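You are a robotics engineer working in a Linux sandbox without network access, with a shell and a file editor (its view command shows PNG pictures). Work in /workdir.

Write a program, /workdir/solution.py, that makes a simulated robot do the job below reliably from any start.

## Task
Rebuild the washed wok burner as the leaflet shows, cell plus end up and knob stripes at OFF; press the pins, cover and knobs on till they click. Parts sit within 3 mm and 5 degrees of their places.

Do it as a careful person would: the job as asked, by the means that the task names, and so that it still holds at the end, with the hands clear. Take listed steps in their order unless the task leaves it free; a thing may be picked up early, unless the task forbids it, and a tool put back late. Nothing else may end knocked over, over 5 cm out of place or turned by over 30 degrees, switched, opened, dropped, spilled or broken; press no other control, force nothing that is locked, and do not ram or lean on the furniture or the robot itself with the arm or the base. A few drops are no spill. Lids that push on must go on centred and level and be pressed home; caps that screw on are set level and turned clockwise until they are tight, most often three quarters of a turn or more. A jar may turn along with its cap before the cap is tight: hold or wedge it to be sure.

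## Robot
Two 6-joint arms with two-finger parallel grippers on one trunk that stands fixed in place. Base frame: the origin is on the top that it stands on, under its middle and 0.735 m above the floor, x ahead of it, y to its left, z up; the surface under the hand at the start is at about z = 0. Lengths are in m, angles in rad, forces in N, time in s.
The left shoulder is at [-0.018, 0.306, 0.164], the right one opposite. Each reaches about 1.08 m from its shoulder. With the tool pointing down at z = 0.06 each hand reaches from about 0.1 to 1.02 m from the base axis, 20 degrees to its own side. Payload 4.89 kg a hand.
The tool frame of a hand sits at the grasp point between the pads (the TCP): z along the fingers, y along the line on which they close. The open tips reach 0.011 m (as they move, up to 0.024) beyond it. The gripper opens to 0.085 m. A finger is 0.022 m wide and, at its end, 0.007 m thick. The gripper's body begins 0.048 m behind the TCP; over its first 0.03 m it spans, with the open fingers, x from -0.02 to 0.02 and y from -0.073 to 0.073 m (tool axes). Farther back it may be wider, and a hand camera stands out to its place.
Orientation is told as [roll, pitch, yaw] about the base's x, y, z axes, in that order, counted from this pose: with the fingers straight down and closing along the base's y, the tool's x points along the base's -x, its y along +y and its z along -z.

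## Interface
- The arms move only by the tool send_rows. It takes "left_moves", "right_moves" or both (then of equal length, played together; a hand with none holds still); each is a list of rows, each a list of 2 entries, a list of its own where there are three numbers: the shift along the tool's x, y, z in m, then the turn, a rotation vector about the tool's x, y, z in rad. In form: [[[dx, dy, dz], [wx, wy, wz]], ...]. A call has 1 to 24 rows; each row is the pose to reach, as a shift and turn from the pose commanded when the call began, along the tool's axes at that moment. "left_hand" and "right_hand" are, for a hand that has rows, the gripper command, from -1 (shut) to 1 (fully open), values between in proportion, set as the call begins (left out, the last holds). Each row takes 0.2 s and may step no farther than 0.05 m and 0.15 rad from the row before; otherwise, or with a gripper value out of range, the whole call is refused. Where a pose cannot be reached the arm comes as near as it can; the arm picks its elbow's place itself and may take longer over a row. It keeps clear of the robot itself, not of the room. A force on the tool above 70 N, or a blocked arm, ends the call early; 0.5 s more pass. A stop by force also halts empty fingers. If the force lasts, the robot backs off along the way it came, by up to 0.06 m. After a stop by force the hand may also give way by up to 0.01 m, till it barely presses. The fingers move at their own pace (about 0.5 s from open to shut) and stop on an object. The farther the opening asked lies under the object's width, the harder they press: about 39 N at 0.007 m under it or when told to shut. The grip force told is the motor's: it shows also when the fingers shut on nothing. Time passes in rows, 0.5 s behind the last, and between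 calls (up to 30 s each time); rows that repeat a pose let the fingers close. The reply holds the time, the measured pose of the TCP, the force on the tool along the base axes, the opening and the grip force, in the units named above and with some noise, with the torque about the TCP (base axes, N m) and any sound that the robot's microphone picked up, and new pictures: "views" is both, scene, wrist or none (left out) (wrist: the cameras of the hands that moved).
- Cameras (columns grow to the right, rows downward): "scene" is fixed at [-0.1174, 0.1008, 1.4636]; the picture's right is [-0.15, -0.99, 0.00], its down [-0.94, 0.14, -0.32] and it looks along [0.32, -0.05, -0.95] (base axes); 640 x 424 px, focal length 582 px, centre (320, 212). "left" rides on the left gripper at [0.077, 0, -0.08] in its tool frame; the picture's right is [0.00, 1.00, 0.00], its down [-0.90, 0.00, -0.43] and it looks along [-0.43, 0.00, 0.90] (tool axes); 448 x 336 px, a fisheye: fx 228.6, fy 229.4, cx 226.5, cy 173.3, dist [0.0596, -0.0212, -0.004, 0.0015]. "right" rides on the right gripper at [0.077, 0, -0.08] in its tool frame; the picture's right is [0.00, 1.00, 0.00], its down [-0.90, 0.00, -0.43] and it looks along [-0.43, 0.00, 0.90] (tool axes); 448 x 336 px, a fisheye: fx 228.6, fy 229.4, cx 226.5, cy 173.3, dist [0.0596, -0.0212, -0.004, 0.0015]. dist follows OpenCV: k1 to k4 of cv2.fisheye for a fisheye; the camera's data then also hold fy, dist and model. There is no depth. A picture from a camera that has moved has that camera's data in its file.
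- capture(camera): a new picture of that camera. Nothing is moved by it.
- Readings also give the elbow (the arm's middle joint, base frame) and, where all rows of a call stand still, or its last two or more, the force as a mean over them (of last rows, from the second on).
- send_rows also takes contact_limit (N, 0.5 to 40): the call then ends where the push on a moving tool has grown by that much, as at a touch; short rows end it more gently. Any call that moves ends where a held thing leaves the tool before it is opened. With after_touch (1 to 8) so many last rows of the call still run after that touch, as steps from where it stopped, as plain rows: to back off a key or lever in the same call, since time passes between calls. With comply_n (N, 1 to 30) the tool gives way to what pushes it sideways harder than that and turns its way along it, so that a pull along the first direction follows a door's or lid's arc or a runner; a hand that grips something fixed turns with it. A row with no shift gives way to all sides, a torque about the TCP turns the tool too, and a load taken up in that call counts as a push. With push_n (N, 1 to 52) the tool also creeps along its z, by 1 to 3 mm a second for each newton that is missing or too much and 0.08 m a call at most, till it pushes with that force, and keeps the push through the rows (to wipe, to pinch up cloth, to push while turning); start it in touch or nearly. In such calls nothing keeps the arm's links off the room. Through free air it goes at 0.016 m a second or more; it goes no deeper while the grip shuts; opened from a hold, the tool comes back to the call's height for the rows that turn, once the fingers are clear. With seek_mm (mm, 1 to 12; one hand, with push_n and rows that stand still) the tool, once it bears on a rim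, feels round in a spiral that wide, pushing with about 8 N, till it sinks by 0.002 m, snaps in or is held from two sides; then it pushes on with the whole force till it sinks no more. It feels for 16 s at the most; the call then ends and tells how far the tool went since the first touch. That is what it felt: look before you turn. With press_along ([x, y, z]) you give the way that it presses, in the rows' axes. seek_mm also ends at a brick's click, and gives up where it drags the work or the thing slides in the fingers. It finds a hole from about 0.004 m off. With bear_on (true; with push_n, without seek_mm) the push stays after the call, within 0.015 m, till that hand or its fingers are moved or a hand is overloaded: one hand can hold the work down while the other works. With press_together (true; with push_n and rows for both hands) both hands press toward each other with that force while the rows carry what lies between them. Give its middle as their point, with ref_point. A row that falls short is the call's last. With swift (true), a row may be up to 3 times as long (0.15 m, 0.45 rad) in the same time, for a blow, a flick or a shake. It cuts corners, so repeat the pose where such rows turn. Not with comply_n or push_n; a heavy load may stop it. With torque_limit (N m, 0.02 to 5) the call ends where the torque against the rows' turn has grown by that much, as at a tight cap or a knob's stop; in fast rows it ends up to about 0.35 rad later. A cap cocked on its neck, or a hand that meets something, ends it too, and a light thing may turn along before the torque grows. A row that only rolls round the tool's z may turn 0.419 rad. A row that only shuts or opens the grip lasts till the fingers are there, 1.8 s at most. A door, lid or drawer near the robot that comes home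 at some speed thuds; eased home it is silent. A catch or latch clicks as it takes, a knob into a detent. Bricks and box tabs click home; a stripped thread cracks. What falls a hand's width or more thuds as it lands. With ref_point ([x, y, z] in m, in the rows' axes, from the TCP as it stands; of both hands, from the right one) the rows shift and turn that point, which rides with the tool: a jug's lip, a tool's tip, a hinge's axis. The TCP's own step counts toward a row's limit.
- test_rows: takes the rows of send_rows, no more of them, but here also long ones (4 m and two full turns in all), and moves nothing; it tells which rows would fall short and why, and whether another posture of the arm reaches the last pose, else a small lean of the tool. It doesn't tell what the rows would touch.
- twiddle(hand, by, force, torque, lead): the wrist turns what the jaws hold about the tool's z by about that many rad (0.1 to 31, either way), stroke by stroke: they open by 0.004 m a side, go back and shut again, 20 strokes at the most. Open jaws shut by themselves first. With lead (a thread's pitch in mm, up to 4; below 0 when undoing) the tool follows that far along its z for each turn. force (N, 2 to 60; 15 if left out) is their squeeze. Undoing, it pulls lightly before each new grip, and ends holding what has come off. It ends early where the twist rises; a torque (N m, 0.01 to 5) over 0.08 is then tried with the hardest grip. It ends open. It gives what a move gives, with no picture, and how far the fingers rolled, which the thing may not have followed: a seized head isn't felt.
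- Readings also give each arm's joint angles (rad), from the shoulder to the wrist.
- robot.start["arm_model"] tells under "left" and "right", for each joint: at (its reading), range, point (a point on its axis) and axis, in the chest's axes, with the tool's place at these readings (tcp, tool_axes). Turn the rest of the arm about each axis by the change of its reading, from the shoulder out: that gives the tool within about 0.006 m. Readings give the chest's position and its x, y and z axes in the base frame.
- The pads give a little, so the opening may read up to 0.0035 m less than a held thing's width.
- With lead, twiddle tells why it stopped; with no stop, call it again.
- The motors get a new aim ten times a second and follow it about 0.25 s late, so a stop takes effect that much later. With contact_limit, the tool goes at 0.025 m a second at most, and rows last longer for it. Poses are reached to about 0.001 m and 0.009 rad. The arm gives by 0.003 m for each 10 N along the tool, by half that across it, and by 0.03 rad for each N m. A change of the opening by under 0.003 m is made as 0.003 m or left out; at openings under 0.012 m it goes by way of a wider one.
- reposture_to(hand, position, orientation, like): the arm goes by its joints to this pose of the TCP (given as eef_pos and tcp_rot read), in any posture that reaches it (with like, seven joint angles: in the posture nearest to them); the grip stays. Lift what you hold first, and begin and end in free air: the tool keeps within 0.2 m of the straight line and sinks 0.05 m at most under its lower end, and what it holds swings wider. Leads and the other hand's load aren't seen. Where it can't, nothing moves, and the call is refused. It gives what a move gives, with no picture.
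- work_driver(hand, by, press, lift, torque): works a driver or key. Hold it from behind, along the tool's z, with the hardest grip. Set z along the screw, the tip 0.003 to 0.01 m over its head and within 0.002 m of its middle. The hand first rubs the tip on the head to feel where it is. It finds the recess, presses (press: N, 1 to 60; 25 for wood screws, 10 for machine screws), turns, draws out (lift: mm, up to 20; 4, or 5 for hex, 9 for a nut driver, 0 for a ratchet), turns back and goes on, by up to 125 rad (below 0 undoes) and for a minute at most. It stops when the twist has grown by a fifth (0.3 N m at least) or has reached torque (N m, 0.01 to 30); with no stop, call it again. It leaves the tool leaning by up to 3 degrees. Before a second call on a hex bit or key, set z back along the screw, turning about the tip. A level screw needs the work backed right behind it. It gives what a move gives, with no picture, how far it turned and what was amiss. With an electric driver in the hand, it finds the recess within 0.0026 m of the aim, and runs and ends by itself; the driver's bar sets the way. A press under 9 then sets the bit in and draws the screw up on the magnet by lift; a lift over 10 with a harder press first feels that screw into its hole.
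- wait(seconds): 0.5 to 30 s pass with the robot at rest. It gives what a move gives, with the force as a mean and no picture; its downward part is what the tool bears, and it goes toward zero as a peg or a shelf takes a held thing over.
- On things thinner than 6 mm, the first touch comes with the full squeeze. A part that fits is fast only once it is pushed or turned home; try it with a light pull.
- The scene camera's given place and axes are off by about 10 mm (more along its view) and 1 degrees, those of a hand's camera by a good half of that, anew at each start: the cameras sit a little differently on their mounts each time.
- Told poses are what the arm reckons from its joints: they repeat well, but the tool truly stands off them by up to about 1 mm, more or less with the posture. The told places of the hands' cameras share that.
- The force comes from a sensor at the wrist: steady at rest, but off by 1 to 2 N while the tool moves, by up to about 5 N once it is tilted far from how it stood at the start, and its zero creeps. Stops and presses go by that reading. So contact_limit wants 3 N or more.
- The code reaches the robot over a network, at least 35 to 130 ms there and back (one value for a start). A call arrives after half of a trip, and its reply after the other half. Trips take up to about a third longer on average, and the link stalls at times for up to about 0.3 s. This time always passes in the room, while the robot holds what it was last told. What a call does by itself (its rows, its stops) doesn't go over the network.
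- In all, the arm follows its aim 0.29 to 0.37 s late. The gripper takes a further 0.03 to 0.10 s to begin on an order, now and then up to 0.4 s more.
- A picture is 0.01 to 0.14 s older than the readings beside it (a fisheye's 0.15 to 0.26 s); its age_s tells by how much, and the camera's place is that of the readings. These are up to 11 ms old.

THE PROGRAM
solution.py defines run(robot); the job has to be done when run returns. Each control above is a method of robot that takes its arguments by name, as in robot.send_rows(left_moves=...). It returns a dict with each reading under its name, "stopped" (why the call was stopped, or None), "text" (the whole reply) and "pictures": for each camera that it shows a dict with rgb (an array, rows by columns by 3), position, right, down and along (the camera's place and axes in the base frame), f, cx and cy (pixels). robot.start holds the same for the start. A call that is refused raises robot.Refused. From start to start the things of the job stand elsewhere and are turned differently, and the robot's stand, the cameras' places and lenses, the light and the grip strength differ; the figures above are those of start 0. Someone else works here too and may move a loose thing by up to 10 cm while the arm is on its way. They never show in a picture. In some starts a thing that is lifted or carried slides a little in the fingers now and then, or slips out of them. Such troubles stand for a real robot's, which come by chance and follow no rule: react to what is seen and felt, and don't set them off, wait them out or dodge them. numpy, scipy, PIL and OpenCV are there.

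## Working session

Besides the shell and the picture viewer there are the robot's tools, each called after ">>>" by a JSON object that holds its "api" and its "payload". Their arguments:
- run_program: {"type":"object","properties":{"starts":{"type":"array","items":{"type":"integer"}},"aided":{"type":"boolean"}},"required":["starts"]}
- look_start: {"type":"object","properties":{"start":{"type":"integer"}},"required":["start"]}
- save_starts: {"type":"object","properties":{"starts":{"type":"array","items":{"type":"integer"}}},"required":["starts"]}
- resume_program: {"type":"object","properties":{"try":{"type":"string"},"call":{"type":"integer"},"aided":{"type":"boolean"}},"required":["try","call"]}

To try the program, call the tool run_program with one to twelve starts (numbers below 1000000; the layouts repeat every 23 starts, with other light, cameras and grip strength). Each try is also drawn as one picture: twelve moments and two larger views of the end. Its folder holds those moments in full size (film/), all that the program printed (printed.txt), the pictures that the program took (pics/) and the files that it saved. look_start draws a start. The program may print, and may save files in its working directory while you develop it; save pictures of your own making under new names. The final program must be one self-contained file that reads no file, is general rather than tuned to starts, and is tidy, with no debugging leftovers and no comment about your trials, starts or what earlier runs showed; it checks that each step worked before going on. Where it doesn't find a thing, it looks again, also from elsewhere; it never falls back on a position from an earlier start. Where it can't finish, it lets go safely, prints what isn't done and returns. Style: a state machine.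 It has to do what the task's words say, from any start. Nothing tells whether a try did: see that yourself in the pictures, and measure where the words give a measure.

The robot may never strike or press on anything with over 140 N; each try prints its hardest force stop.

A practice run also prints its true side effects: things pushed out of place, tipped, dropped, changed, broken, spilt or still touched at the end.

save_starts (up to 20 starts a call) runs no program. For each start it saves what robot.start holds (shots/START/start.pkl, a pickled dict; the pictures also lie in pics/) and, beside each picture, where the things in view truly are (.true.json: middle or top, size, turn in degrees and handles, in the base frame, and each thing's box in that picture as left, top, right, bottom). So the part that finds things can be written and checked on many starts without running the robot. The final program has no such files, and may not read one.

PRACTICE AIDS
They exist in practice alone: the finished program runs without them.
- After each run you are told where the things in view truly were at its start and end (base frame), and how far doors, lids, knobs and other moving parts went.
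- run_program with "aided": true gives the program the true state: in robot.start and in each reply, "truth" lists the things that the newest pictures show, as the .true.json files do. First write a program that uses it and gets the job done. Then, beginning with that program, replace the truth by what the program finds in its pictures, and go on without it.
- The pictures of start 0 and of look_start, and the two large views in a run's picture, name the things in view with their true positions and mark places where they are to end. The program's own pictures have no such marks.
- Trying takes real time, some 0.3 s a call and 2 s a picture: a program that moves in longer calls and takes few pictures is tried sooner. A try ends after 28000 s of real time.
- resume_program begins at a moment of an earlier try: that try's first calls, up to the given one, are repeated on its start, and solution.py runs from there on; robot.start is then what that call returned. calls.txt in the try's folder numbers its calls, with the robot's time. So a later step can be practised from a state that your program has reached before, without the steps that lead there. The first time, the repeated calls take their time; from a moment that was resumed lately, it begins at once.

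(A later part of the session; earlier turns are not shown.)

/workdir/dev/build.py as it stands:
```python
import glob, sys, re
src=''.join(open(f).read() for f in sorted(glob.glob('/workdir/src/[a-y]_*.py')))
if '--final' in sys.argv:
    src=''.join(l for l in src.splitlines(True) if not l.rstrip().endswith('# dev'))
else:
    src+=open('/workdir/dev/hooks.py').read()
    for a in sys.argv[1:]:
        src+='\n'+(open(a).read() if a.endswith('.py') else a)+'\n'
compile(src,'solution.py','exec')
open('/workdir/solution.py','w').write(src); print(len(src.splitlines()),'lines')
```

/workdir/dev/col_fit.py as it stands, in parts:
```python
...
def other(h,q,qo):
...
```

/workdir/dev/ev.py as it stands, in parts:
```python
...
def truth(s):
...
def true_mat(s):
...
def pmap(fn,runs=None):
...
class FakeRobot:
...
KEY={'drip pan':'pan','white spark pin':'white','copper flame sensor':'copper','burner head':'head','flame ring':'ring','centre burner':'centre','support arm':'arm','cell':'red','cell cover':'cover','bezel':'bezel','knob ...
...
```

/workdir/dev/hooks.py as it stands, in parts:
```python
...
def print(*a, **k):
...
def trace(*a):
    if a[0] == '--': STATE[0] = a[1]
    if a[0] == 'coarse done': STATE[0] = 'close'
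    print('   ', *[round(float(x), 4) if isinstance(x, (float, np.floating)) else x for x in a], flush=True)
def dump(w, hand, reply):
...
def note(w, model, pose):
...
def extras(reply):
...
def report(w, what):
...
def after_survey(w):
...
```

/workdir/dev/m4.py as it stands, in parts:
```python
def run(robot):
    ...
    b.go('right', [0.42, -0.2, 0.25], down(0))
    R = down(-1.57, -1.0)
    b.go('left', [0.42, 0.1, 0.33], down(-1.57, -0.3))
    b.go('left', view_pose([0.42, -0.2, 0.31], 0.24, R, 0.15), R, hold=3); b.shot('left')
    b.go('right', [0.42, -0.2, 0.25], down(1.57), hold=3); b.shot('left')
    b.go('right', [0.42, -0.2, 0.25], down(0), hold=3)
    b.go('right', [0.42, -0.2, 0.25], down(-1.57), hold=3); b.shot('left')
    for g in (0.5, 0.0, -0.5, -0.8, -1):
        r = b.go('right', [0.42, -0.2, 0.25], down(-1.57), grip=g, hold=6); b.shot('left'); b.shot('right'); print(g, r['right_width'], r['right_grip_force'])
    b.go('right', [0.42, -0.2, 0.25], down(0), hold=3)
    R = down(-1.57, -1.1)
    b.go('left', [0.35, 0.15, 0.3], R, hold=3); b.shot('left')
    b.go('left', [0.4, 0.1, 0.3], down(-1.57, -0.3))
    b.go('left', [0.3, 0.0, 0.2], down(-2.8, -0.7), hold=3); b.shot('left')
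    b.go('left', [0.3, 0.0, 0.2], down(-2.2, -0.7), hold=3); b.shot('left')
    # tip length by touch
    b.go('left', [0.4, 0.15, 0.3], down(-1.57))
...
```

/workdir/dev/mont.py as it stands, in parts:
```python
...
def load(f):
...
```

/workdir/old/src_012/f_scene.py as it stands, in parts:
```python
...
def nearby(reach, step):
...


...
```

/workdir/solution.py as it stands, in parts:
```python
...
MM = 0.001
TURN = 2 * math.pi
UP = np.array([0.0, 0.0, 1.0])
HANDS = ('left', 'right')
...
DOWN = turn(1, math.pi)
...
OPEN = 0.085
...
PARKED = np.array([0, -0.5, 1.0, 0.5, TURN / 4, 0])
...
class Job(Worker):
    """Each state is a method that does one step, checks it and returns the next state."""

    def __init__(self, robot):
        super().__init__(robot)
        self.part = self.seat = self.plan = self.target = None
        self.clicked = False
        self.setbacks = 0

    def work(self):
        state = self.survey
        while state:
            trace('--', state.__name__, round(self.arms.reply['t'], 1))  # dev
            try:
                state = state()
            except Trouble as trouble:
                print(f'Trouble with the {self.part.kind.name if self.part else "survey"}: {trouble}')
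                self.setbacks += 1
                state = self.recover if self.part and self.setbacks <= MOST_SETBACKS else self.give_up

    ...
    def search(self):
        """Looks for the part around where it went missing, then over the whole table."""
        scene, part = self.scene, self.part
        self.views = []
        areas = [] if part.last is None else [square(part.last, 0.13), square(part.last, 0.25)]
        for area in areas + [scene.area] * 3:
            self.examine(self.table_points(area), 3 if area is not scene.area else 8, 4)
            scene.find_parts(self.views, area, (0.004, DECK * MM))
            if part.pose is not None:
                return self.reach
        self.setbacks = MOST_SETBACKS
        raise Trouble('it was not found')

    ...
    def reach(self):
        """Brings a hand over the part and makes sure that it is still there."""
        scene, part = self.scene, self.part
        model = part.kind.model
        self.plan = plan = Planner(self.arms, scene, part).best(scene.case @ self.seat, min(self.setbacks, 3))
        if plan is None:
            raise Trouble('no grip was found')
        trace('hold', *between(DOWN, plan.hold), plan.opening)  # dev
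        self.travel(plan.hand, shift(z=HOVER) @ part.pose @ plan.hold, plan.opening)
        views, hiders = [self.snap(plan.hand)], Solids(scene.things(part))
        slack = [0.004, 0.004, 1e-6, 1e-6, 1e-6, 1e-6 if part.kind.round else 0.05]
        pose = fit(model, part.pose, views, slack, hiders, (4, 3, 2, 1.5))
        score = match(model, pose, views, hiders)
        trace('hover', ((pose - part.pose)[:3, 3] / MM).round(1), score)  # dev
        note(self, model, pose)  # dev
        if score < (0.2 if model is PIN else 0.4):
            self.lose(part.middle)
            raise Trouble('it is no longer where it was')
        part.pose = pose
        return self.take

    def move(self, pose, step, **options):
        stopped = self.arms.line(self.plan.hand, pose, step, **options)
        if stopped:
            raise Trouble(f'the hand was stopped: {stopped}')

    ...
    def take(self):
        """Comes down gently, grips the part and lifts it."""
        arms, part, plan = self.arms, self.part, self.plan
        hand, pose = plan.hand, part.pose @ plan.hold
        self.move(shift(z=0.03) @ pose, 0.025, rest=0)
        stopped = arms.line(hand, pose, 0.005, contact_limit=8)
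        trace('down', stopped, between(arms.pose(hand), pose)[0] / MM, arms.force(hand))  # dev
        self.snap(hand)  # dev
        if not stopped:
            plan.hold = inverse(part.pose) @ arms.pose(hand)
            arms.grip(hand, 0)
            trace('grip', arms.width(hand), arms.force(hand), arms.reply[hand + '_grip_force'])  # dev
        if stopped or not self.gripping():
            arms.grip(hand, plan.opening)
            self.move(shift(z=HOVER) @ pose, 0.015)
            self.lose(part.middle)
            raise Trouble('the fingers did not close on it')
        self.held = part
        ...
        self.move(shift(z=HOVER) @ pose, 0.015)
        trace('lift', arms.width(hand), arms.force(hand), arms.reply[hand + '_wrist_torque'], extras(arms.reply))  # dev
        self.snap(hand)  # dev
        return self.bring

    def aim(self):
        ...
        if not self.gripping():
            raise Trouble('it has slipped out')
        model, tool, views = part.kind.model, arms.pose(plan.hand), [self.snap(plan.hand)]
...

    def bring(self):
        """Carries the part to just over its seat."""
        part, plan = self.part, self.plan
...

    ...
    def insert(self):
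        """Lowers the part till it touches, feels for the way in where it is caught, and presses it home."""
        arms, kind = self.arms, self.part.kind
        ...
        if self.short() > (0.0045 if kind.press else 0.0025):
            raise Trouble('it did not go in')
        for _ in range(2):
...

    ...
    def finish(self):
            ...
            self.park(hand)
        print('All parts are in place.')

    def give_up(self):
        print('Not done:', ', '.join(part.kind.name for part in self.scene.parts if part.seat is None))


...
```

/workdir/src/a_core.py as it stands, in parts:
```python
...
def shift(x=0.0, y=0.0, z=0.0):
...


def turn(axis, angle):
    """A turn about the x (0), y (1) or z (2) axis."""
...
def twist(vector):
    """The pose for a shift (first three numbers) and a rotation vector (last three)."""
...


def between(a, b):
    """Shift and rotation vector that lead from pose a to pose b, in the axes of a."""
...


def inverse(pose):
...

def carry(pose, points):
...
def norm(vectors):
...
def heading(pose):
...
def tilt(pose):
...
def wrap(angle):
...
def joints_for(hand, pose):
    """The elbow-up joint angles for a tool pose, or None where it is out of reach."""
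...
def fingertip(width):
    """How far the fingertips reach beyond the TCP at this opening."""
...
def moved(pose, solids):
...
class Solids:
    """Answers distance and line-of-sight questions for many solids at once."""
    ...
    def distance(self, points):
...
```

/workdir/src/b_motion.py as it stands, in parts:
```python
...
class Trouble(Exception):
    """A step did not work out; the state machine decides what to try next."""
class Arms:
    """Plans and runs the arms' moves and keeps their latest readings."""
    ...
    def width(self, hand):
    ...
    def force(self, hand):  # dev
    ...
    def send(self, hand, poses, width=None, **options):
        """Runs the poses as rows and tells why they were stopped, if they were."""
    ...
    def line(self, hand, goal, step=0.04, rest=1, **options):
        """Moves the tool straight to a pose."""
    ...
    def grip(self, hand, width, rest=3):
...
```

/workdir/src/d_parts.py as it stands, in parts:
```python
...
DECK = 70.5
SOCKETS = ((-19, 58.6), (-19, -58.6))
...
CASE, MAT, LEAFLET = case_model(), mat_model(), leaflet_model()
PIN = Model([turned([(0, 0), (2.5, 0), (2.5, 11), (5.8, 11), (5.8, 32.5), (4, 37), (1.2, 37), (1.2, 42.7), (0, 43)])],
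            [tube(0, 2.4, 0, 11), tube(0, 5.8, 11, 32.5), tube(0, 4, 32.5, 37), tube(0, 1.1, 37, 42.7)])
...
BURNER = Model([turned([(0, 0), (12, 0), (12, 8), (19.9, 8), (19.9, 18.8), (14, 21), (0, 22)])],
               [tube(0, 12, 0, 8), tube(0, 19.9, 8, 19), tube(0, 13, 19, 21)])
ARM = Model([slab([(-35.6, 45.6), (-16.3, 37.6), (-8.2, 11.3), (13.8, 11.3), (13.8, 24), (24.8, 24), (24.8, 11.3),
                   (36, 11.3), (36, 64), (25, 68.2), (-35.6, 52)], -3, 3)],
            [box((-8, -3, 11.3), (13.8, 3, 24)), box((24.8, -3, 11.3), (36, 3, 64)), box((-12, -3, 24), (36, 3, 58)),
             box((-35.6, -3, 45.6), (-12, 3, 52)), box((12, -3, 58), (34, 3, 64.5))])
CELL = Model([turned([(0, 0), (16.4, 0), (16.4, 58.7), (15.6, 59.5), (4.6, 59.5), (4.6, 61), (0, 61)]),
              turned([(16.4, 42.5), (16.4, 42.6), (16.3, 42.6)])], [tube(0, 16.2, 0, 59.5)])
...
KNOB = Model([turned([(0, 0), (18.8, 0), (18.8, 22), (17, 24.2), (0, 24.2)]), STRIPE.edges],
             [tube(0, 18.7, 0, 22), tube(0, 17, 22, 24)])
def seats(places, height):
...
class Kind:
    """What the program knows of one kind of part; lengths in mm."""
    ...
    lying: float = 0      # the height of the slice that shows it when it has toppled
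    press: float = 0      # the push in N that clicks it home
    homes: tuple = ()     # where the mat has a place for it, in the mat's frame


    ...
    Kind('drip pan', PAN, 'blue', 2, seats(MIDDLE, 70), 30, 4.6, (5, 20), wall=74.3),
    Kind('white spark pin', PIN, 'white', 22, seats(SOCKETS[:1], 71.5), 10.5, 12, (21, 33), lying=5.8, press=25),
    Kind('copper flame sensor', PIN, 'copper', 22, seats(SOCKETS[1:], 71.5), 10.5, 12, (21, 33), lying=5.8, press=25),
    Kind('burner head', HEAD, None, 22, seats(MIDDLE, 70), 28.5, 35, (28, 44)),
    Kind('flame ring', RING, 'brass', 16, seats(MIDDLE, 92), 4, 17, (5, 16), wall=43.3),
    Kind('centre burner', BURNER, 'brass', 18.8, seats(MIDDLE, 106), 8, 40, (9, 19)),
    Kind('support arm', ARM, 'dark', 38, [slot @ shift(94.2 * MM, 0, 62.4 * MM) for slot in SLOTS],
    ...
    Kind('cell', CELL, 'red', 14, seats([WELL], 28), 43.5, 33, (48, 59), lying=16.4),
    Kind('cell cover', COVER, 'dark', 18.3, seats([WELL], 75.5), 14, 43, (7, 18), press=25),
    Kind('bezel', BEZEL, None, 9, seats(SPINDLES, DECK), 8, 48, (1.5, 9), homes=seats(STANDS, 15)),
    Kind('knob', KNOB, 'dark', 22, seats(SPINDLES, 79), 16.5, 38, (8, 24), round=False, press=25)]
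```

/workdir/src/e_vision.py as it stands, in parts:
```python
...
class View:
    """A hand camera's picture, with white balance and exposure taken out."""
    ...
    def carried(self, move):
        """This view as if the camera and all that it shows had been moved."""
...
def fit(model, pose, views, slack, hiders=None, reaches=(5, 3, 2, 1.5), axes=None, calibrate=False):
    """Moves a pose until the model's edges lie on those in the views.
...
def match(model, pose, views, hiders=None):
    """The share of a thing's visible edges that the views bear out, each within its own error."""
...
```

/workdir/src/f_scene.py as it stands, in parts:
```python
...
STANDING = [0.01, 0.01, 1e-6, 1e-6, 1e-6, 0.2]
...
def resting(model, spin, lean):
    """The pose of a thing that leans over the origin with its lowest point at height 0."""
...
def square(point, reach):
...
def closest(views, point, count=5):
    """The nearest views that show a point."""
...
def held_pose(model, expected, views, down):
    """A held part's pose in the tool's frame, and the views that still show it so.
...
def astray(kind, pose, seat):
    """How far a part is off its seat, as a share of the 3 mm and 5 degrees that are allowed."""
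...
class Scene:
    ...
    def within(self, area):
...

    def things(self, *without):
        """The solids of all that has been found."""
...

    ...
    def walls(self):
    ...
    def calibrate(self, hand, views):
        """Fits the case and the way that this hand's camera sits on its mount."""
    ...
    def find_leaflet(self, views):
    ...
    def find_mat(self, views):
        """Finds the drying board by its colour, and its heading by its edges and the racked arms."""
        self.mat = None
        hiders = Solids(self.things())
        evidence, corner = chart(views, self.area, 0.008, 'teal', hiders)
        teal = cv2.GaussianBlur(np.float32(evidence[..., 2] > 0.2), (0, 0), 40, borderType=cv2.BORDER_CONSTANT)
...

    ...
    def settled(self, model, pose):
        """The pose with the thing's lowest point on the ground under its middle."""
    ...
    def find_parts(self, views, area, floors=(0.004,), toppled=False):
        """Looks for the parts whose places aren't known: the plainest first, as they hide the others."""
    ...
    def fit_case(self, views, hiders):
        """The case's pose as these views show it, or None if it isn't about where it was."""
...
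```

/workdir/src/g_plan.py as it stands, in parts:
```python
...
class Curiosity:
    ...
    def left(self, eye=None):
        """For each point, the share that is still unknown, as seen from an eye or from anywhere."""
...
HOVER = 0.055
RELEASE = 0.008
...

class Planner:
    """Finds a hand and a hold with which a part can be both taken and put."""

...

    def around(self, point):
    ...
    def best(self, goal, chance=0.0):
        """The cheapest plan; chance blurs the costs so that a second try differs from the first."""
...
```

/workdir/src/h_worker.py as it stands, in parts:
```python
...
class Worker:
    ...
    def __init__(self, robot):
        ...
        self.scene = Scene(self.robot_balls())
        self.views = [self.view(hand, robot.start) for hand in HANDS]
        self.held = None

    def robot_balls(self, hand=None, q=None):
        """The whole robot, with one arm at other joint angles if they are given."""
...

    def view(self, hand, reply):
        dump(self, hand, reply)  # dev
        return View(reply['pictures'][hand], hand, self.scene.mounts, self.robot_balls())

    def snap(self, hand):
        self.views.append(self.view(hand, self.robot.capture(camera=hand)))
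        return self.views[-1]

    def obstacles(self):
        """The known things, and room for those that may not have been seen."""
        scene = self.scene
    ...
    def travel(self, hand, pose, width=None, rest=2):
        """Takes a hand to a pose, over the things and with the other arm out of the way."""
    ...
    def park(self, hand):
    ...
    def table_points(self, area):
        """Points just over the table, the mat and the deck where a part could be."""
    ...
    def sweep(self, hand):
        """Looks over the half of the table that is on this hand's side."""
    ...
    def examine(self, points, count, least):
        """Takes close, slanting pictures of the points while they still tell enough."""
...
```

```bash
cd /workdir && cat > src/i_job.py <<'EOF'


# ---------------------------------------------------------------- the state machine

MOST_SETBACKS = 9
MOST_SETBACKS_IN_ALL = 40


class Job(Worker):
    """Each state is a method that does one step, checks it and returns the next state."""

    def __init__(self, robot):
        super().__init__(robot)
        self.part = self.seat = self.plan = self.target = None
        self.in_hand = []
        self.setbacks = self.all_setbacks = self.tries_in_hand = 0

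    def work(self):
        state = self.survey
        while state:
            trace('--', state.__name__, round(self.arms.reply['t'], 1))  # dev
            try:
                state = state()
            except Trouble as trouble:
                print(f'Trouble with the {self.part.kind.name if self.part else "survey"}: {trouble}')
                self.setbacks += 1
                self.all_setbacks += 1
                hopeless = self.setbacks > MOST_SETBACKS or self.all_setbacks > MOST_SETBACKS_IN_ALL
                state = self.give_up if hopeless else self.recover

    # States that find things

    def survey(self):
        """Finds the case, the table's edges and the parts from scratch."""
        scene = self.scene
        scene.case = scene.mat = None
        scene.forget(scene.parts)
        self.views = [self.snap(hand) for hand in HANDS]
        for hand in HANDS:
            self.calibrate(hand)
            self.sweep(hand)
            scene.find_leaflet(self.views)
        for hand in HANDS:
            scene.calibrate(hand, self.views)
        scene.find_mat(self.views)
        scene.find_parts(self.views, scene.area)
        trace('coarse done')  # dev
        points = [part.middle for part in scene.loose() if part.pose is not None and part.kind.model.size < 0.05] * 4
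        self.examine(np.array(points + list(self.table_points(square(scene.store(), 0.25)))), 14, 10)
        scene.forget(scene.loose())
        scene.find_mat(self.views)
        scene.find_parts(self.views, scene.area)
        after_survey(self)  # dev
        return self.choose

    def choose(self):
        """Picks the next part in the leaflet's order, and a free seat for it."""
        scene = self.scene
        if scene.case is None:
            return self.survey
        if not scene.loose():
            return self.inspect
        kind = scene.loose()[0].kind
        self.part = min((part for part in scene.loose() if part.kind is kind), key=lambda part: part.pose is None)
        self.seat = next(seat for seat in kind.seats if not any(seat is part.seat for part in scene.parts))
        print('Next:', kind.name)  # dev
        return self.search if self.part.pose is None else self.reach

    def search(self):
        """Looks for the part where it went missing, then ever farther off."""
        scene, part = self.scene, self.part
        self.views = self.views[-1:]
        middle = scene.store() if part.last is None else part.last
        for reach, pictures in ((0.13, 3), (0.13, 3), (0.27, 8), (2, 12), (2, 12)):
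            area = scene.within(square(middle, reach))
            self.examine(self.table_points(area), pictures, 4)
            for toppled in (False, True):
                scene.find_parts(self.views, area, (0.004, DECK * MM), toppled)
                if part.pose is not None:
                    return self.reach
        scene.case = None
        self.setbacks += 3
        raise Trouble('it was not found')

    # States that move a part

    def reach(self):
        """Brings a hand over the part."""
        scene, part = self.scene, self.part
        self.plan = Planner(self.arms, scene, part).best(scene.case @ self.seat, min(self.setbacks, 3))
        if self.plan is None:
            scene.forget([other for other in scene.loose()
                          if other.pose is not None and norm(other.middle - part.middle) < 0.08])
            raise Trouble('there is no way to grip it')
        trace('hold', *between(DOWN, self.plan.hold), self.plan.opening)  # dev
        self.travel(self.plan.hand, shift(z=HOVER) @ part.pose @ self.plan.hold, self.plan.opening)
        self.confirm()
        return self.take

    def take(self):
        """Comes down gently, grips the part and lifts it."""
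        arms, part, plan = self.arms, self.part, self.plan
        hand, pose = plan.hand, part.pose @ plan.hold
        self.move(shift(z=0.03) @ pose, 0.025, rest=0)
        stopped = arms.line(hand, pose, 0.005, contact_limit=8)
        trace('down', stopped and stopped[:60], between(arms.pose(hand), pose)[0] / MM, arms.force(hand))  # dev
        if stopped:
            self.scene.forget([part])
            raise Trouble('the fingers met something on their way down')
        self.confirm()
        if norm((arms.pose(hand) - part.pose @ plan.hold)[:3, 3]) > 1.5 * MM:
            self.move(part.pose @ plan.hold, 0.002, contact_limit=8)
        plan.hold = pinched(part.kind, plan.hold, inverse(part.pose) @ arms.pose(hand))
        arms.grip(hand, 0)
        trace('grip', arms.width(hand), arms.force(hand), arms.reply[hand + '_grip_force'])  # dev
        if not self.gripping():
            arms.grip(hand, plan.opening)
            self.scene.forget([part])
            raise Trouble('the fingers did not close on it')
        points = part.kind.model.edges[:, 0]
        points = carry(inverse(plan.hold), points[::len(points) // 60 + 1])
        arms.load[hand] = np.column_stack([points, np.full(len(points), 2 * MM)])
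        self.held, self.in_hand, self.tries_in_hand = part, [], 0
        self.move(shift(z=HOVER) @ pose, 0.015)
        trace('lift', arms.width(hand), arms.force(hand), arms.reply[hand + '_wrist_torque'], extras(arms.reply))  # dev
        self.watch()
        return self.bring

    def bring(self):
        """Carries the part to just over its seat."""
        plan, entry = self.plan, self.part.kind.entry * MM
        self.travel(plan.hand, shift(z=entry + 0.035) @ plan.goal @ plan.hold)
        self.aim()
        self.move(shift(z=entry + 0.012) @ self.target, 0.025)
        self.aim()
        return self.insert

    def insert(self):
        """Lowers the part till it touches, feels for the way in where it is caught, and presses it home."""
        arms, kind = self.arms, self.part.kind
        arms.clicked = False
        self.lower(self.target)
        if self.short() > kind.proud * MM:
            self.push(10, 3, seek_mm=4)
        if not self.gripping():
            raise Trouble('it has slipped out')
        if self.short() > kind.proud * MM and not arms.clicked:
            raise Trouble('it did not go in')
        if kind.model is KNOB and not arms.clicked:
            self.true_up()
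        for _ in range(2):
            if kind.press and not arms.clicked:
                self.push(kind.press, 8)
        return self.release

    def release(self):
        self.let_go()
        self.part.pose, self.part.seat = self.plan.goal, self.seat
        return self.press if self.part.kind.press and not self.arms.clicked else self.check

    def press(self):
        """Presses on the part's top with the closed fingers, as the grip alone has not clicked it home."""
        arms, part, hand = self.arms, self.part, self.plan.hand
        top = carry(part.pose, (part.kind.model.edges[:, 0, 2].max() + fingertip(0)) * UP)
        self.target = shift(*top) @ turn(2, heading(arms.pose(hand) @ DOWN)) @ DOWN
        self.travel(hand, shift(z=0.02) @ self.target, 0)
        self.lower(self.target)
        for _ in range(2):
            if not arms.clicked and self.short() < part.kind.proud * MM:
                self.push(34, 8)
        self.move(shift(z=0.03) @ self.target, 0.015)
        return self.check

    def check(self):
        """Looks at the part on its seat."""
        arms, part, hand = self.arms, self.part, self.plan.hand
        arms.grip(hand, OPEN)
        self.views = [self.snap(hand)]
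        self.verify(part, bool(part.kind.press) and not arms.clicked)
        self.setbacks = 0
        return self.choose

    def inspect(self):
        """Looks the finished burner over for parts that have been pushed off their seats since."""
        self.views = []
        self.examine(carry(self.scene.case, nearby(0.14, 0.04) + [-0.04, 0, 0.11]), 4, 3)
        for self.part in self.scene.parts:
            if self.part.kind.model in (BURNER, ARM):
                self.verify(self.part)
            else: self.measure_seated(self.part, closest(self.views, self.part.middle))  # dev
        return self.finish

    def finish(self):
        for hand in HANDS:
            self.park(hand)
        print('All parts are in place.')

    # States that deal with trouble

    def recover(self):
        """Tries the seat again with a part that is still held; failing that, starts over with it."""
        if not self.held:
            return self.choose
        arms, hand = self.arms, self.plan.hand
        arms.grip(hand, 0)
        trace('recover', arms.width(hand), extras(arms.reply))  # dev
        if not self.gripping():
            self.part.pose = arms.pose(hand) @ inverse(self.plan.hold)
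            self.scene.forget([self.part])
            self.empty_hand()
            return self.choose
        self.move(shift(z=0.03) @ arms.pose(hand), 0.005)
        self.tries_in_hand += 1
        return self.bring if self.tries_in_hand < 2 and self.scene.case is not None else self.put_back

    def put_back(self):
        """Sets the held part down where it was taken."""
        pose = self.part.pose @ self.plan.hold
        self.travel(self.plan.hand, shift(z=HOVER) @ pose)
        self.lower(pose)
        self.let_go()
        return self.choose

    def give_up(self):
        """Sets down what is held, takes the hands away and tells what is left."""
        for step in [self.put_back] * bool(self.held) + [lambda hand=hand: self.park(hand) for hand in HANDS]:
            try:
                step()
            except Trouble as trouble:
                print('Trouble while stopping:', trouble)
        print('Not done:', ', '.join(part.kind.name for part in self.scene.loose()) or 'taking the hands away')

    # The steps that the states are made of

    def move(self, pose, step, **options):
        stopped = self.arms.line(self.plan.hand, pose, step, **options)
        if stopped:
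            raise Trouble(f'the hand was stopped: {stopped}')

    def lower(self, pose):
        """Comes down toward a pose till something bears."""
        self.arms.line(self.plan.hand, shift(z=-0.012) @ pose, 0.002, contact_limit=5)
        report(self, 'in')  # dev

    def push(self, force, rows, **options):
        pose = self.arms.pose(self.plan.hand)
        self.arms.send(self.plan.hand, [pose] * rows, push_n=force, press_along=(-pose[2, :3]).tolist(), **options)
        report(self, 'push')  # dev

    def short(self):
        """How far the hand still is over its target."""
        return (self.arms.pose(self.plan.hand) - self.target)[2, 3]

    def gripping(self):
        return abs(self.arms.width(self.plan.hand) - self.part.kind.thickness * MM) < 3 * MM

    def empty_hand(self):
        self.held, self.arms.load[self.plan.hand] = None, NO_BALLS

    def let_go(self):
        arms, hand = self.arms, self.plan.hand
        arms.grip(hand, self.part.kind.thickness * MM + RELEASE)
        trace('open', arms.width(hand), arms.force(hand), extras(arms.reply))  # dev
        self.empty_hand()
        arms.line(hand, shift(z=0.045) @ arms.pose(hand), 0.015)

    def confirm(self):
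        """Makes sure that the part is still under the hand, and measures its place anew."""
        part, model = self.part, self.part.kind.model
        views, hiders = [self.snap(self.plan.hand)], Solids(self.scene.things(part))
        slack = [0.004, 0.004, 1e-6, 1e-6, 1e-6, 1e-6 if part.kind.round and tilt(part.pose) < 0.1 else 0.05]
        pose = fit(model, part.pose, views, slack, hiders, (4, 3, 2, 1.5))
        trace('confirm', ((pose - part.pose)[:3, 3] / MM).round(1), round(match(model, pose, views, hiders), 2))  # dev
        note(self, model, pose)  # dev
        if match(model, pose, views, hiders) < (0.25 if model is PIN else 0.33):
            self.scene.forget([part])
            raise Trouble('it is no longer where it was')
        part.pose = pose

    def watch(self):
        """Takes a picture of the held part and measures how it sits between the fingers."""
        if not self.gripping():
            raise Trouble('it has slipped out')
        plan = self.plan
        tool, view = self.arms.pose(plan.hand), self.snap(plan.hand)
        views = self.in_hand + [view.carried(inverse(tool))]
        pose, self.in_hand = held_pose(self.part.kind.model, inverse(plan.hold), views, -tool[2, :3])
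        trace('watch', (between(inverse(plan.hold), pose)[0] / MM).round(1), np.degrees(between(inverse(plan.hold), pose)[1]).round(1))  # dev
        note(self, self.part.kind.model, tool @ pose)  # dev
        plan.hold = inverse(pose)
        return view

    def aim(self):
        """Measures the held part and the case in one picture, and sets the tool's target at the seat."""
        scene, plan = self.scene, self.plan
        view = self.watch()
        held = moved(self.arms.pose(plan.hand) @ inverse(plan.hold), self.part.kind.model.solids)
        case = scene.fit_case([view], held)
        if case is None:
            scene.case = None
            raise Trouble('the case is no longer where it was')
        note(self, CASE, case)  # dev
        self.target = case @ inverse(scene.case) @ plan.goal @ plan.hold

    def true_up(self):
        """Turns the knob on its spindle, before it is pressed on, till the stripe points to OFF."""
        arms, plan = self.arms, self.plan
        self.watch()
        knob = arms.pose(plan.hand) @ inverse(plan.hold)
        error = wrap(heading(plan.goal) - heading(knob))
        trace('true up', round(math.degrees(error), 1))  # dev
        if abs(error) > 0.03:
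            arms.line(plan.hand, knob @ turn(2, error) @ plan.hold, rest=2)

    def measure_seated(self, part, views):
        """The part's pose and its seat's as the views show them; the first is None if it isn't there."""
        case = self.scene.fit_case(views, [])
        seat = part.pose if case is None else case @ inverse(self.scene.case) @ part.pose
        return self.scene.measure_seated(part, views, seat), seat

    def verify(self, part, loose=False):
        """Makes sure that a part sits on its seat, from more sides where there is doubt."""
        for doubts in range(3):
            pose, seat = self.measure_seated(part, closest(self.views, part.middle))
            if pose is not None and astray(part.kind, pose, seat) < (0.6, 0.75, 0.9)[doubts] and not loose:
                return
            if doubts < 2:
                self.examine(part.middle + nearby(0.03, 0.02) + part.kind.model.size * UP, 2, 0)
        if pose is None:
            self.scene.forget([part])
        part.pose, part.seat = pose, None
        raise Trouble('it has not clicked home' if loose else 'it does not sit in its place')


def run(robot):
    Job(robot).work()
EOF
python3 - <<'EOF'
import re
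p='/workdir/src/d_parts.py'; s=open(p).read()
s=s.replace("""    press: float = 0      # the push in N that clicks it home
""","""    press: float = 0      # the push in N that clicks it home
    proud: float = 2.5    # how high over its seat it may come to rest when it is in
""")
s=s.replace("""    Kind('white spark pin', PIN, 'white', 22, seats(SOCKETS[:1], 71.5), 10.5, 12, (21, 33), lying=5.8, press=25),
    Kind('copper flame sensor', PIN, 'copper', 22, seats(SOCKETS[1:], 71.5), 10.5, 12, (21, 33), lying=5.8, press=25),
""","""    Kind('white spark pin', PIN, 'white', 22, seats(SOCKETS[:1], 71.5), 10.5, 12, (21, 33),
         lying=5.8, press=25, proud=8.6),
    Kind('copper flame sensor', PIN, 'copper', 22, seats(SOCKETS[1:], 71.5), 10.5, 12, (21, 33),
         lying=5.8, press=25, proud=8.6),
""")
s=s.replace("14, 43, (7, 18), press=25)","14, 43, (7, 18), press=25, proud=4.5)")
s=s.replace("round=False, press=25)]","round=False, press=25, proud=4.5)]")
open(p,'w').write(s)

p='/workdir/src/f_scene.py'; s=open(p).read()
s=s.replace('''    def things(self, *without):''','''    def loose(self):
        return [part for part in self.parts if part.seat is None]

    def forget(self, parts):
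        for part in parts:
            if part.pose is not None:
                part.pose, part.last = None, part.middle

    def store(self):
        """The point about which most of the loose parts stand."""
        return self.case[:3, 3] if self.mat is None else carry(self.mat, MAT.middle)

    def things(self, *without):''')
s=s.replace('''        self.mat = None
        hiders = Solids(self.things())
        evidence''','''        known, self.mat = self.mat, None
        hiders = Solids(self.things())
        if known is not None:
            self.mat = fit(MAT, known, closest(views, carry(known, MAT.middle), 8), STANDING, hiders, (3, 2, 1.5))
            return
        evidence''')
open(p,'w').write(s)

p='/workdir/src/g_plan.py'; s=open(p).read()
s=s.replace('''class Planner:''','''def pinched(kind, planned, reached):
    """The hold once the pads have shut: as reached, but with the part centred and square between them."""
    move, spin = between(planned, reached)
    return planned @ twist([move[0], 0, move[2], 0, spin[1], 0])


class Planner:''')
s=s.replace("def pinched(kind, planned","def pinched(planned")
open(p,'w').write(s)
p='/workdir/src/i_job.py'; s=open(p).read()
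s=s.replace("pinched(part.kind, plan.hold","pinched(plan.hold")
open(p,'w').write(s)

p='/workdir/src/h_worker.py'; s=open(p).read()
s=s.replace("""        self.views = [self.view(hand, robot.start) for hand in HANDS]
        self.held = None""","""        self.views, self.held = [], None""")
s=s.replace("""    def view(self, hand, reply):
        dump(self, hand, reply)  # dev
        return View(reply['pictures'][hand], hand, self.scene.mounts, self.robot_balls())

    def snap(self, hand):
        self.views.append(self.view(hand, self.robot.capture(camera=hand)))
        return self.views[-1]
""","""    def snap(self, hand):
        reply = self.robot.capture(camera=hand)
        dump(self, hand, reply)  # dev
        self.views.append(View(reply['pictures'][hand], hand, self.scene.mounts, self.robot_balls()))
        return self.views[-1]
""")
open(p,'w').write(s)
EOF
python3 dev/build.py
```

```text
1910 lines
```

```bash
cd /workdir && python3 - <<'EOF'
p='/workdir/src/i_job.py'; s=open(p).read()
s=s.replace("""        self.let_go()
        self.part.pose, self.part.seat = self.plan.goal, self.seat
""","""        self.let_go()
        self.part.pose = self.plan.goal
""")
s=s.replace("""        self.verify(part, bool(part.kind.press) and not arms.clicked)
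""","""        self.verify(part, self.seat, arms.clicked or not part.kind.press)
""")
s=s.replace("""        for self.part in self.scene.parts:
            if self.part.kind.model in (BURNER, ARM):
                self.verify(self.part)
            else: self.measure_seated(self.part, closest(self.views, self.part.middle))  # dev
""","""        for part in self.scene.parts:
            if part.kind.model in (BURNER, ARM):
                self.part = part
                self.verify(part, part.seat, True)
            else: self.measure_seated(part, closest(self.views, part.middle))  # dev
""")
s=s.replace("""        case = self.scene.fit_case(views, [])
""","""        case = self.scene.fit_case(views, moved(part.pose, part.kind.model.solids))
""")
s=s.replace('''    def verify(self, part, loose=False):
        """Makes sure that a part sits on its seat, from more sides where there is doubt."""
        for doubts in range(3):
            pose, seat = self.measure_seated(part, closest(self.views, part.middle))
            if pose is not None and astray(part.kind, pose, seat) < (0.6, 0.75, 0.9)[doubts] and not loose:
                return
            if doubts < 2:
                self.examine(part.middle + nearby(0.03, 0.02) + part.kind.model.size * UP, 2, 0)
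        if pose is None:
            self.scene.forget([part])
        part.pose, part.seat = pose, None
        raise Trouble('it has not clicked home' if loose else 'it does not sit in its place')
''','''    def verify(self, part, seat, fast):
        """Counts a part as seated if it is fast and the views, more of them where there is doubt, show it there."""
        part.seat = None
        for pictures, limit in ((0, 0.6), (2, 0.75), (2, 0.9)):
            self.examine(part.middle + nearby(0.03, 0.02) + part.kind.model.size * UP, pictures, 0)
            pose, place = self.measure_seated(part, closest(self.views, part.middle))
            if fast and pose is not None and astray(part.kind, pose, place) < limit:
                part.seat = seat
                return
        self.scene.forget([part])
        part.pose = pose
        raise Trouble('it does not sit in its place' if fast else 'it has not clicked home')
''')
s=s.replace('''        if not self.held:
            return self.choose
        arms, hand = self.arms, self.plan.hand
        arms.grip(hand, 0)
        trace('recover', arms.width(hand), extras(arms.reply))  # dev
        if not self.gripping():
            self.part.pose = arms.pose(hand) @ inverse(self.plan.hold)
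            self.scene.forget([self.part])
            self.empty_hand()
            return self.choose
        self.move(shift(z=0.03) @ arms.pose(hand), 0.005)
        self.tries_in_hand += 1
''','''        if not self.plan:
            return self.choose
        arms, hand = self.arms, self.plan.hand
        if self.held:
            arms.grip(hand, 0)
            trace('recover', arms.width(hand), extras(arms.reply))  # dev
            if not self.gripping():
                self.part.pose, self.part.last = None, arms.pose(hand)[:3, 3]
                self.empty_hand()
        arms.line(hand, shift(z=0.045) @ arms.pose(hand), 0.008)
        if not self.held:
            return self.choose
        self.tries_in_hand += 1
''')
open(p,'w').write(s)
EOF
cat > dev/t_plan.py <<'EOF'
exec(open('/workdir/dev/ev.py').read())
def dump(*a): pass
def layout_scene(s,S):
    T=truth(s); c=next(t for t in T if 'case' in t['name'] or 'hob' in t['name'] or 'body' in t['name'])
    S.case=shift(*c['centre'][:2])@turn(2,math.radians(c['yaw']+90))@shift(0.035); S.mat=true_mat(s); used=[]
    dy=c['centre'][1]-Y0
    for p in S.parts:
        for t in T:
            if KEY[p.kind.name] in t['name'] and t is not c and not any(t is u for u in used) and not (p.kind.name=='cell' and 'cover' in t['name']):
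                used.append(t); p.pose=shift(*t['centre'])@turn(2,math.radians(t['yaw']+(90 if p.kind.model is KNOB else 0)))@shift(*-p.kind.model.middle); break
    return S
if __name__=='__main__' and '-n' in sys.argv:
    for s in (0,3,22): print([(t['name'],t['centre'],t['yaw']) for t in truth(s)])
EOF
python3 dev/t_plan.py -n; grep -h "^case" runs/01[12]_*/trace.txt | head -30; ls runs/
```

```text
[('wok burner case', [0.292, 0.069, 0.05], -95.0), ('blue drip pan', [0.42, 0.346, 0.01], -92.0), ('burner head', [0.196, 0.298, 0.022], -72.0), ('brass flame ring', [0.227, 0.469, 0.008], -112.0), ('brass centre burner', [0.238, -0.278, 0.019], -62.0), ('red cell', [0.328, -0.295, 0.039], -90.0), ('wok support arm', [0.414, -0.144, 0.04], 0.0), ('wok support arm', [0.414, -0.192, 0.04], 0.0), ('wok support arm', [0.414, -0.24, 0.04], 0.0), ('wok support arm', [0.414, -0.288, 0.04], 0.0), ('wok support arm', [0.414, -0.336, 0.04], 0.0), ('chrome bezel', [0.238, -0.14, 0.02], -90.0), ('chrome bezel', [0.238, -0.212, 0.02], -90.0), ('cell cover', [0.628, -0.156, 0.011], -20.0), ('white spark pin', [0.186, -0.42, 0.022], -110.0), ('black gas knob', [0.104, -0.144, 0.012], -15.0)]
[('wok burner case', [0.307, -0.034, 0.05], 91.0), ('blue drip pan', [0.409, 0.282, 0.01], -90.0), ('burner head', [0.214, 0.189, 0.022], 52.0), ('brass flame ring', [0.03, 0.225, 0.008], -177.0), ('brass centre burner', [0.401, -0.332, 0.019], -86.0), ('red cell', [0.395, -0.394, 0.039], -98.0), ('wok support arm', [0.5, -0.256, 0.04], -8.0), ('wok support arm', [0.494, -0.303, 0.04], -8.0), ('wok support arm', [0.487, -0.351, 0.04], -8.0), ('wok support arm', [0.481, -0.398, 0.04], -8.0), ('wok support arm', [0.474, -0.446, 0.04], -8.0), ('chrome bezel', [0.327, -0.228, 0.02], -98.0), ('chrome bezel',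 [0.317, -0.299, 0.02], -98.0), ('cell cover', [0.198, -0.458, 0.011], -106.0), ('white spark pin', [0.563, -0.26, 0.03], 159.0), ('black gas knob', [0.321, -0.399, 0.02], -31.0)]
[('wok burner case', [0.307, -0.118, 0.05], -90.0), ('blue drip pan', [0.419, 0.142, 0.01], 178.0), ('burner head', [0.215, 0.086, 0.022], -87.0), ('brass flame ring', [0.111, 0.22, 0.008], -6.0), ('brass centre burner', [0.328, -0.445, 0.019], -90.0), ('red cell', [0.328, -0.495, 0.039], -90.0), ('wok support arm', [0.414, -0.344, 0.04], 0.0), ('wok support arm', [0.414, -0.392, 0.04], 0.0), ('wok support arm', [0.414, -0.44, 0.04], 0.0), ('wok support arm', [0.414, -0.488, 0.04], 0.0), ('wok support arm', [0.414, -0.536, 0.04], 0.0), ('chrome bezel', [0.238, -0.34, 0.02], -90.0), ('chrome bezel', [0.238, -0.412, 0.02], -90.0), ('cell cover', [0.379, -0.644, 0.011], -123.0), ('white spark pin', [0.45, -0.313, 0.019], -78.0), ('black gas knob', [0.254, -0.479, 0.02], -39.0)]
case [ 0.3273  0.0659 -0.    ] -0.08131348682940169 walls -0.6420000000000001 0.7720000000000002 0.7460000000000001 cpu 143.128579333
case [0.3396 0.1599 0.    ] -0.04681149670199295 walls -0.538 0.8720000000000003 0.7480000000000001 cpu 130.530329648
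case [ 0.3853  0.176  -0.    ] 0.034750055714898295 walls -0.542 0.8720000000000003 0.7460000000000001 cpu 135.217497787
case [ 0.374  0.059 -0.   ] -0.013095559637961173 walls -0.6420000000000001 0.7700000000000002 0.7420000000000001 cpu 140.639348848
case [ 0.3655  0.1632 -0.    ] -0.0742841656796221 walls -0.544 0.8700000000000003 0.7460000000000001 cpu 120.558309869
case [ 0.2737 -0.0339 -0.    ] -3.128857829076328 walls -0.7360000000000002 0.6720000000000002 0.7440000000000001 cpu 140.194204519
case [ 0.3919 -0.1387  0.    ] -0.0030609138770672454 walls -0.8420000000000003 0.5700000000000001 0.7480000000000001 cpu 127.834706304
case [ 0.3321  0.063  -0.    ] -0.0698238366805986 walls -0.6420000000000001 0.7700000000000002 0.7480000000000001 cpu 134.264683174
case [0.392 0.062 0.   ] 0.015294520959349267 walls -0.6420000000000001 0.7720000000000002 0.7460000000000001 cpu 134.089055056
case [0.388  0.1588 0.    ] -0.10002682731392869 walls -0.542 0.8720000000000003 0.7460000000000001 cpu 107.575627939
case [ 0.361   0.0707 -0.    ] 0.08204342675393124 walls -0.6420000000000001 0.7720000000000002 0.7460000000000001 cpu 139.887682726
002_start1
004_start0
005_start0
006_start1
007_start4
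008_start1
009_start2
009_start22
009_start3
009_start5
010_start2
010_start5
011_start100
011_start101
011_start102
011_start103
011_start104
011_start105
011_start92
011_start93
011_start95
011_start96
011_start98
011_start99
012_start0
012_start1
012_start10
012_start11
012_start12
012_start13
012_start3
012_start4
012_start6
012_start7
012_start8
012_start9
```

```bash
cd /workdir && cat > dev/t_plan.py <<'EOF'
exec(open('/workdir/dev/ev.py').read())
MODE=next((a[2:] for a in sys.argv if a.startswith('--')),'plain')
def layout_scene(s,S,rng):
    T=truth(s); c=next(t for t in T if 'case' in t['name'])
    S.case=shift(*c['centre'][:2])@turn(2,math.radians(c['yaw']+90))@shift(0.035); S.mat=true_mat(s); used=[]
    dy=round(c['centre'][1]-0.065,1); S.right,S.left,S.far=-0.642+dy,0.771+dy,0.746; S.leaflet=shift(0.55,0.4+dy)
    for p in S.parts:
        for t in T:
            if KEY[p.kind.name] in t['name'] and t is not c and not any(t is u for u in used):
                used.append(t); p.pose=shift(*t['centre'])@turn(2,math.radians(t['yaw']+(90 if p.kind.model is KNOB else 0)))@shift(*-p.kind.model.middle); break
    def drop(p,around,reach,lean=0):
        p.pose=None; H=Solids(S.things()[1:]+S.walls())
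        for _ in range(500):
            pose=S.settled(p.kind.model,shift(*(around[:2]+rng.uniform(-reach,reach,2)))@resting(p.kind.model,rng.uniform(0,TURN),lean))
            pts=carry(pose,p.kind.model.edges[:,0]); pts[:,2]=np.maximum(pts[:,2],0.022)
            if H.distance(pts).min()>0.012 and pose[2,3]<0.04 and pose[0,3]>0.03: p.pose=pose; return True
    for p in S.parts:
        if p.pose is None: drop(p,S.store(),0.2)
    for p in S.parts:
        old=p.pose; m=p.middle
        if MODE=='moved' and p.kind.model is not ARM: drop(p,m,0.07) or setattr(p,'pose',old)
        if MODE=='lying' and p.kind.model in (PIN,CELL): drop(p,m,0.05,TURN/4) or setattr(p,'pose',old)
def fake_send(self,hand,poses,width=None,**o):
    for pose in poses:
        q=joints_for(hand,pose)
        if q is None: return 'out of reach'
    r=self.reply; r[hand+'_eef_pos']=pose[:3,3]; r[hand+'_tcp_rot']=Rotation.from_matrix((pose@inverse(DOWN))[:3,:3]).as_euler('xyz'); r[hand+'_joint angles']=np.insert(q,2,0)
    if width is not None: r[hand+'_width']=width
    r['t']+=0.2*len(poses)+0.6
Arms.send=fake_send
def f(s):
    global trace
    L=[]; trace=lambda *a: L.append(a)
    J=Job(FakeRobot({h:PARKED for h in HANDS})); S=J.scene; layout_scene(s,S,np.random.default_rng(s)); out=[]; t0=time.process_time(); a=J.arms
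    while S.loose():
        J.choose(); p=J.part; name=KEY[p.kind.name]; plan=Planner(a,S,p).best(S.case@J.seat)
        if plan is None: out.append(f'{name}:NONE{(p.middle*100).round()[:2]}')
        else:
            cost=L[-1][3]; lean=math.acos(-plan.hold[2,2])
            if cost>5.5 or lean>0.3: out.append(f'{name}:{plan.hand[0]}{cost:.1f}/{lean:.1f}')
            try:
                J.travel(plan.hand,shift(z=HOVER)@p.pose@plan.hold,plan.opening); a.grip(plan.hand,p.kind.thickness*MM)
                pts=p.kind.model.edges[:,0]; pts=carry(inverse(plan.hold),pts[::len(pts)//60+1]); a.load[plan.hand]=np.column_stack([pts,np.full(len(pts),2*MM)]); J.held=p
                J.travel(plan.hand,shift(z=p.kind.entry*MM+0.035)@plan.goal@plan.hold)
                a.line(plan.hand,shift(z=0.045)@plan.goal@plan.hold,width=OPEN)
            except Trouble as e: out.append(f'{name}:TROUBLE({e},{bool(J.held)})')
            J.held=None; a.load[plan.hand]=NO_BALLS
        p.seat=J.seat; p.pose=S.case@J.seat
    try:
        for h in HANDS: J.park(h)
    except Trouble as e: out.append(f'park:{e}')
    return f'{s} t={a.reply["t"]:.0f} cpu={time.process_time()-t0:.0f} '+' '.join(out)
pmap(f,[int(a) for a in sys.argv[1:] if a.isdigit()] or range(23))
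EOF
export OMP_NUM_THREADS=1 OPENBLAS_NUM_THREADS=1; time timeout 560 python3 dev/t_plan.py
```

```text
0 t=192 cpu=18 white:l4.4/0.4 ring:l5.6/0.4
1 t=184 cpu=14 head:l2.9/0.4 ring:l5.6/0.4
2 t=198 cpu=34 ring:r5.6/0.2 bezel:l5.8/0.4 knob:r3.4/0.4 knob:r7.2/0.8
3 t=180 cpu=21 copper:l3.2/0.4 ring:l6.4/0.4 cover:r4.6/0.6
4 t=170 cpu=32 white:r3.0/0.4 ring:r6.3/0.0 bezel:r5.5/0.2 bezel:r5.3/0.4 knob:r2.3/0.4 knob:NONE[ 17. -40.]
5 t=190 cpu=25 ring:l6.5/0.4 knob:r2.2/0.4
6 t=186 cpu=25 copper:NONE[10. -5.] head:l2.3/0.4 ring:l5.6/0.4
7 t=186 cpu=11 
8 t=181 cpu=22 white:l3.6/0.4 knob:r6.0/0.8
9 t=205 cpu=17 head:l3.2/0.4 ring:l9.2/0.4
10 t=194 cpu=22 head:l3.9/0.4 ring:l5.6/0.4 cover:r6.7/0.4
11 t=186 cpu=18 knob:r5.3/0.8
12 t=195 cpu=16 ring:l5.6/0.4 cover:r4.0/0.4
13 t=176 cpu=12 ring:l5.6/0.4
14 t=187 cpu=11 head:l2.6/0.4
15 t=191 cpu=28 white:r4.5/0.6 ring:r6.1/0.2 bezel:r5.5/0.4 bezel:r5.8/0.4 knob:r2.3/0.4
16 t=192 cpu=26 head:l3.4/0.4 knob:r3.3/0.4 knob:l8.8/0.4
17 t=192 cpu=12 ring:l6.4/0.4
18 t=189 cpu=21 head:l3.1/0.4 ring:l5.6/0.4 cover:r5.8/0.6 knob:l3.9/0.4
19 t=193 cpu=16 copper:r3.5/0.4 ring:l5.7/0.0
20 t=198 cpu=27 ring:r6.4/0.2
21 t=217 cpu=25 copper:l4.8/0.4 bezel:l5.6/0.0 bezel:l6.0/0.4 knob:r3.4/0.4
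22 t=212 cpu=26 ring:l7.2/0.4 bezel:l5.5/0.4 knob:r3.5/0.4
Next: drip pan
Next: white spark pin
Next: copper flame sensor
Next: burner head
Next: flame ring
Next: centre burner
Next: support arm
Next: support arm
Next: support arm
Next: support arm
Next: support arm
Next: cell
Next: cell cover
Next: bezel
Next: bezel
Next: knob
Next: knob
Next: drip pan
Next: white spark pin
Next: copper flame sensor
Next: burner head
Next: flame ring
Next: centre burner
Next: support arm
Next: support arm
Next: support arm
Next: support arm
Next: support arm
Next: cell
Next: cell cover
Next: bezel
Next: bezel
Next: knob
Next: knob
Next: drip pan
Next: white spark pin
Next: copper flame sensor
Next: burner head
Next: flame ring
Next: centre burner
Next: support arm
Next: support arm
Next: support arm
Next: support arm
Next: support arm
Next: cell
Next: cell cover
Next: bezel
Next: bezel
Next: knob
Next: knob
Next: drip pan
Next: white spark pin
Next: copper flame sensor
Next: burner head
Next: flame ring
Next: centre burner
Next: support arm
Next: support arm
Next: support arm
Next: support arm
Next: support arm
Next: cell
Next: cell cover
Next: bezel
Next: bezel
Next: knob
Next: knob
Next: drip pan
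Next: white spark pin
Next: copper flame sensor
Next: burner head
Next: flame ring
Next: centre burner
Next: support arm
Next: support arm
Next: support arm
Next: support arm
Next: support arm
Next: cell
Next: cell cover
Next: bezel
Next: bezel
Next: knob
Next: knob
Next: drip pan
Next: white spark pin
Next: copper flame sensor
Next: burner head
Next: flame ring
Next: centre burner
Next: support arm
Next: support arm
Next: support arm
Next: support arm
Next: support arm
Next: cell
Next: cell cover
Next: bezel
Next: bezel
Next: knob
Next: knob
Next: drip pan
Next: white spark pin
Next: copper flame sensor
Next: burner head
Next: flame ring
Next: centre burner
Next: support arm
Next: support arm
Next: support arm
Next: support arm
Next: support arm
Next: cell
Next: cell cover
Next: bezel
Next: bezel
Next: knob
Next: knob
Next: drip pan
Next: white spark pin
Next: copper flame sensor
Next: burner head
Next: flame ring
Next: centre burner
Next: support arm
Next: support arm
Next: support arm
Next: support arm
Next: support arm
Next: cell
Next: cell cover
Next: bezel
Next: bezel
Next: knob
Next: knob
Next: drip pan
Next: white spark pin
Next: copper flame sensor
Next: burner head
Next: flame ring
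Next: centre burner
Next: support arm
Next: support arm
Next: support arm
Next: support arm
Next: support arm
Next: cell
Next: cell cover
Next: bezel
Next: bezel
Next: knob
Next: knob
Next: drip pan
Next: white spark pin
Next: copper flame sensor
Next: burner head
Next: flame ring
Next: centre burner
Next: support arm
Next: support arm
Next: support arm
Next: support arm
Next: support arm
Next: cell
Next: cell cover
Next: bezel
Next: bezel
Next: knob
Next: knob
Next: drip pan
Next: white spark pin
Next: copper flame sensor
Next: burner head
Next: flame ring
Next: centre burner
Next: support arm
Next: support arm
Next: support arm
Next: support arm
Next: support arm
Next: cell
Next: cell cover
Next: bezel
Next: bezel
Next: knob
Next: knob
Next: drip pan
Next: white spark pin
Next: copper flame sensor
Next: burner head
Next: flame ring
Next: centre burner
Next: support arm
Next: support arm
Next: support arm
Next: support arm
Next: support arm
Next: cell
Next: cell cover
Next: bezel
Next: bezel
Next: knob
Next: knob
Next: drip pan
Next: white spark pin
Next: copper flame sensor
Next: burner head
Next: flame ring
Next: centre burner
Next: support arm
Next: support arm
Next: support arm
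Next: support arm
Next: support arm
Next: cell
Next: cell cover
Next: bezel
Next: bezel
Next: knob
Next: knob
Next: drip pan
Next: white spark pin
Next: copper flame sensor
Next: burner head
Next: flame ring
Next: centre burner
Next: support arm
Next: support arm
Next: support arm
Next: support arm
Next: support arm
Next: cell
Next: cell cover
Next: bezel
Next: bezel
Next: knob
Next: knob
Next: drip pan
Next: white spark pin
Next: copper flame sensor
Next: burner head
Next: flame ring
Next: centre burner
Next: support arm
Next: support arm
Next: support arm
Next: support arm
Next: support arm
Next: cell
Next: cell cover
Next: bezel
Next: bezel
Next: knob
Next: knob
Next: drip pan
Next: white spark pin
Next: copper flame sensor
Next: burner head
Next: flame ring
Next: centre burner
Next: support arm
Next: support arm
Next: support arm
Next: support arm
Next: support arm
Next: cell
Next: cell cover
Next: bezel
Next: bezel
Next: knob
Next: knob
Next: drip pan
Next: white spark pin
Next: copper flame sensor
Next: burner head
Next: flame ring
Next: centre burner
Next: support arm
Next: support arm
Next: support arm
Next: support arm
Next: support arm
Next: cell
Next: cell cover
Next: bezel
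Next: bezel
Next: knob
Next: knob
Next: drip pan
Next: white spark pin
Next: copper flame sensor
Next: burner head
Next: flame ring
Next: centre burner
Next: support arm
Next: support arm
Next: support arm
Next: support arm
Next: support arm
Next: cell
Next: cell cover
Next: bezel
Next: bezel
Next: knob
Next: knob
Next: drip pan
Next: white spark pin
Next: copper flame sensor
Next: burner head
Next: flame ring
Next: centre burner
Next: support arm
Next: support arm
Next: support arm
Next: support arm
Next: support arm
Next: cell
Next: cell cover
Next: bezel
Next: bezel
Next: knob
Next: knob
Next: drip pan
Next: white spark pin
Next: copper flame sensor
Next: burner head
Next: flame ring
Next: centre burner
Next: support arm
Next: support arm
Next: support arm
Next: support arm
Next: support arm
Next: cell
Next: cell cover
Next: bezel
Next: bezel
Next: knob
Next: knob
Next: drip pan
Next: white spark pin
Next: copper flame sensor
Next: burner head
Next: flame ring
Next: centre burner
Next: support arm
Next: support arm
Next: support arm
Next: support arm
Next: support arm
Next: cell
Next: cell cover
Next: bezel
Next: bezel
Next: knob
Next: knob
Next: drip pan
Next: white spark pin
Next: copper flame sensor
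Next: burner head
Next: flame ring
Next: centre burner
Next: support arm
Next: support arm
Next: support arm
Next: support arm
Next: support arm
Next: cell
Next: cell cover
Next: bezel
Next: bezel
Next: knob
Next: knob
Next: drip pan
Next: white spark pin
Next: copper flame sensor
Next: burner head
Next: flame ring
Next: centre burner
Next: support arm
Next: support arm
Next: support arm
Next: support arm
Next: support arm
Next: cell
Next: cell cover
Next: bezel
Next: bezel
Next: knob
Next: knob
real	4m15.717s
user	8m1.123s
sys	0m0.261s
```

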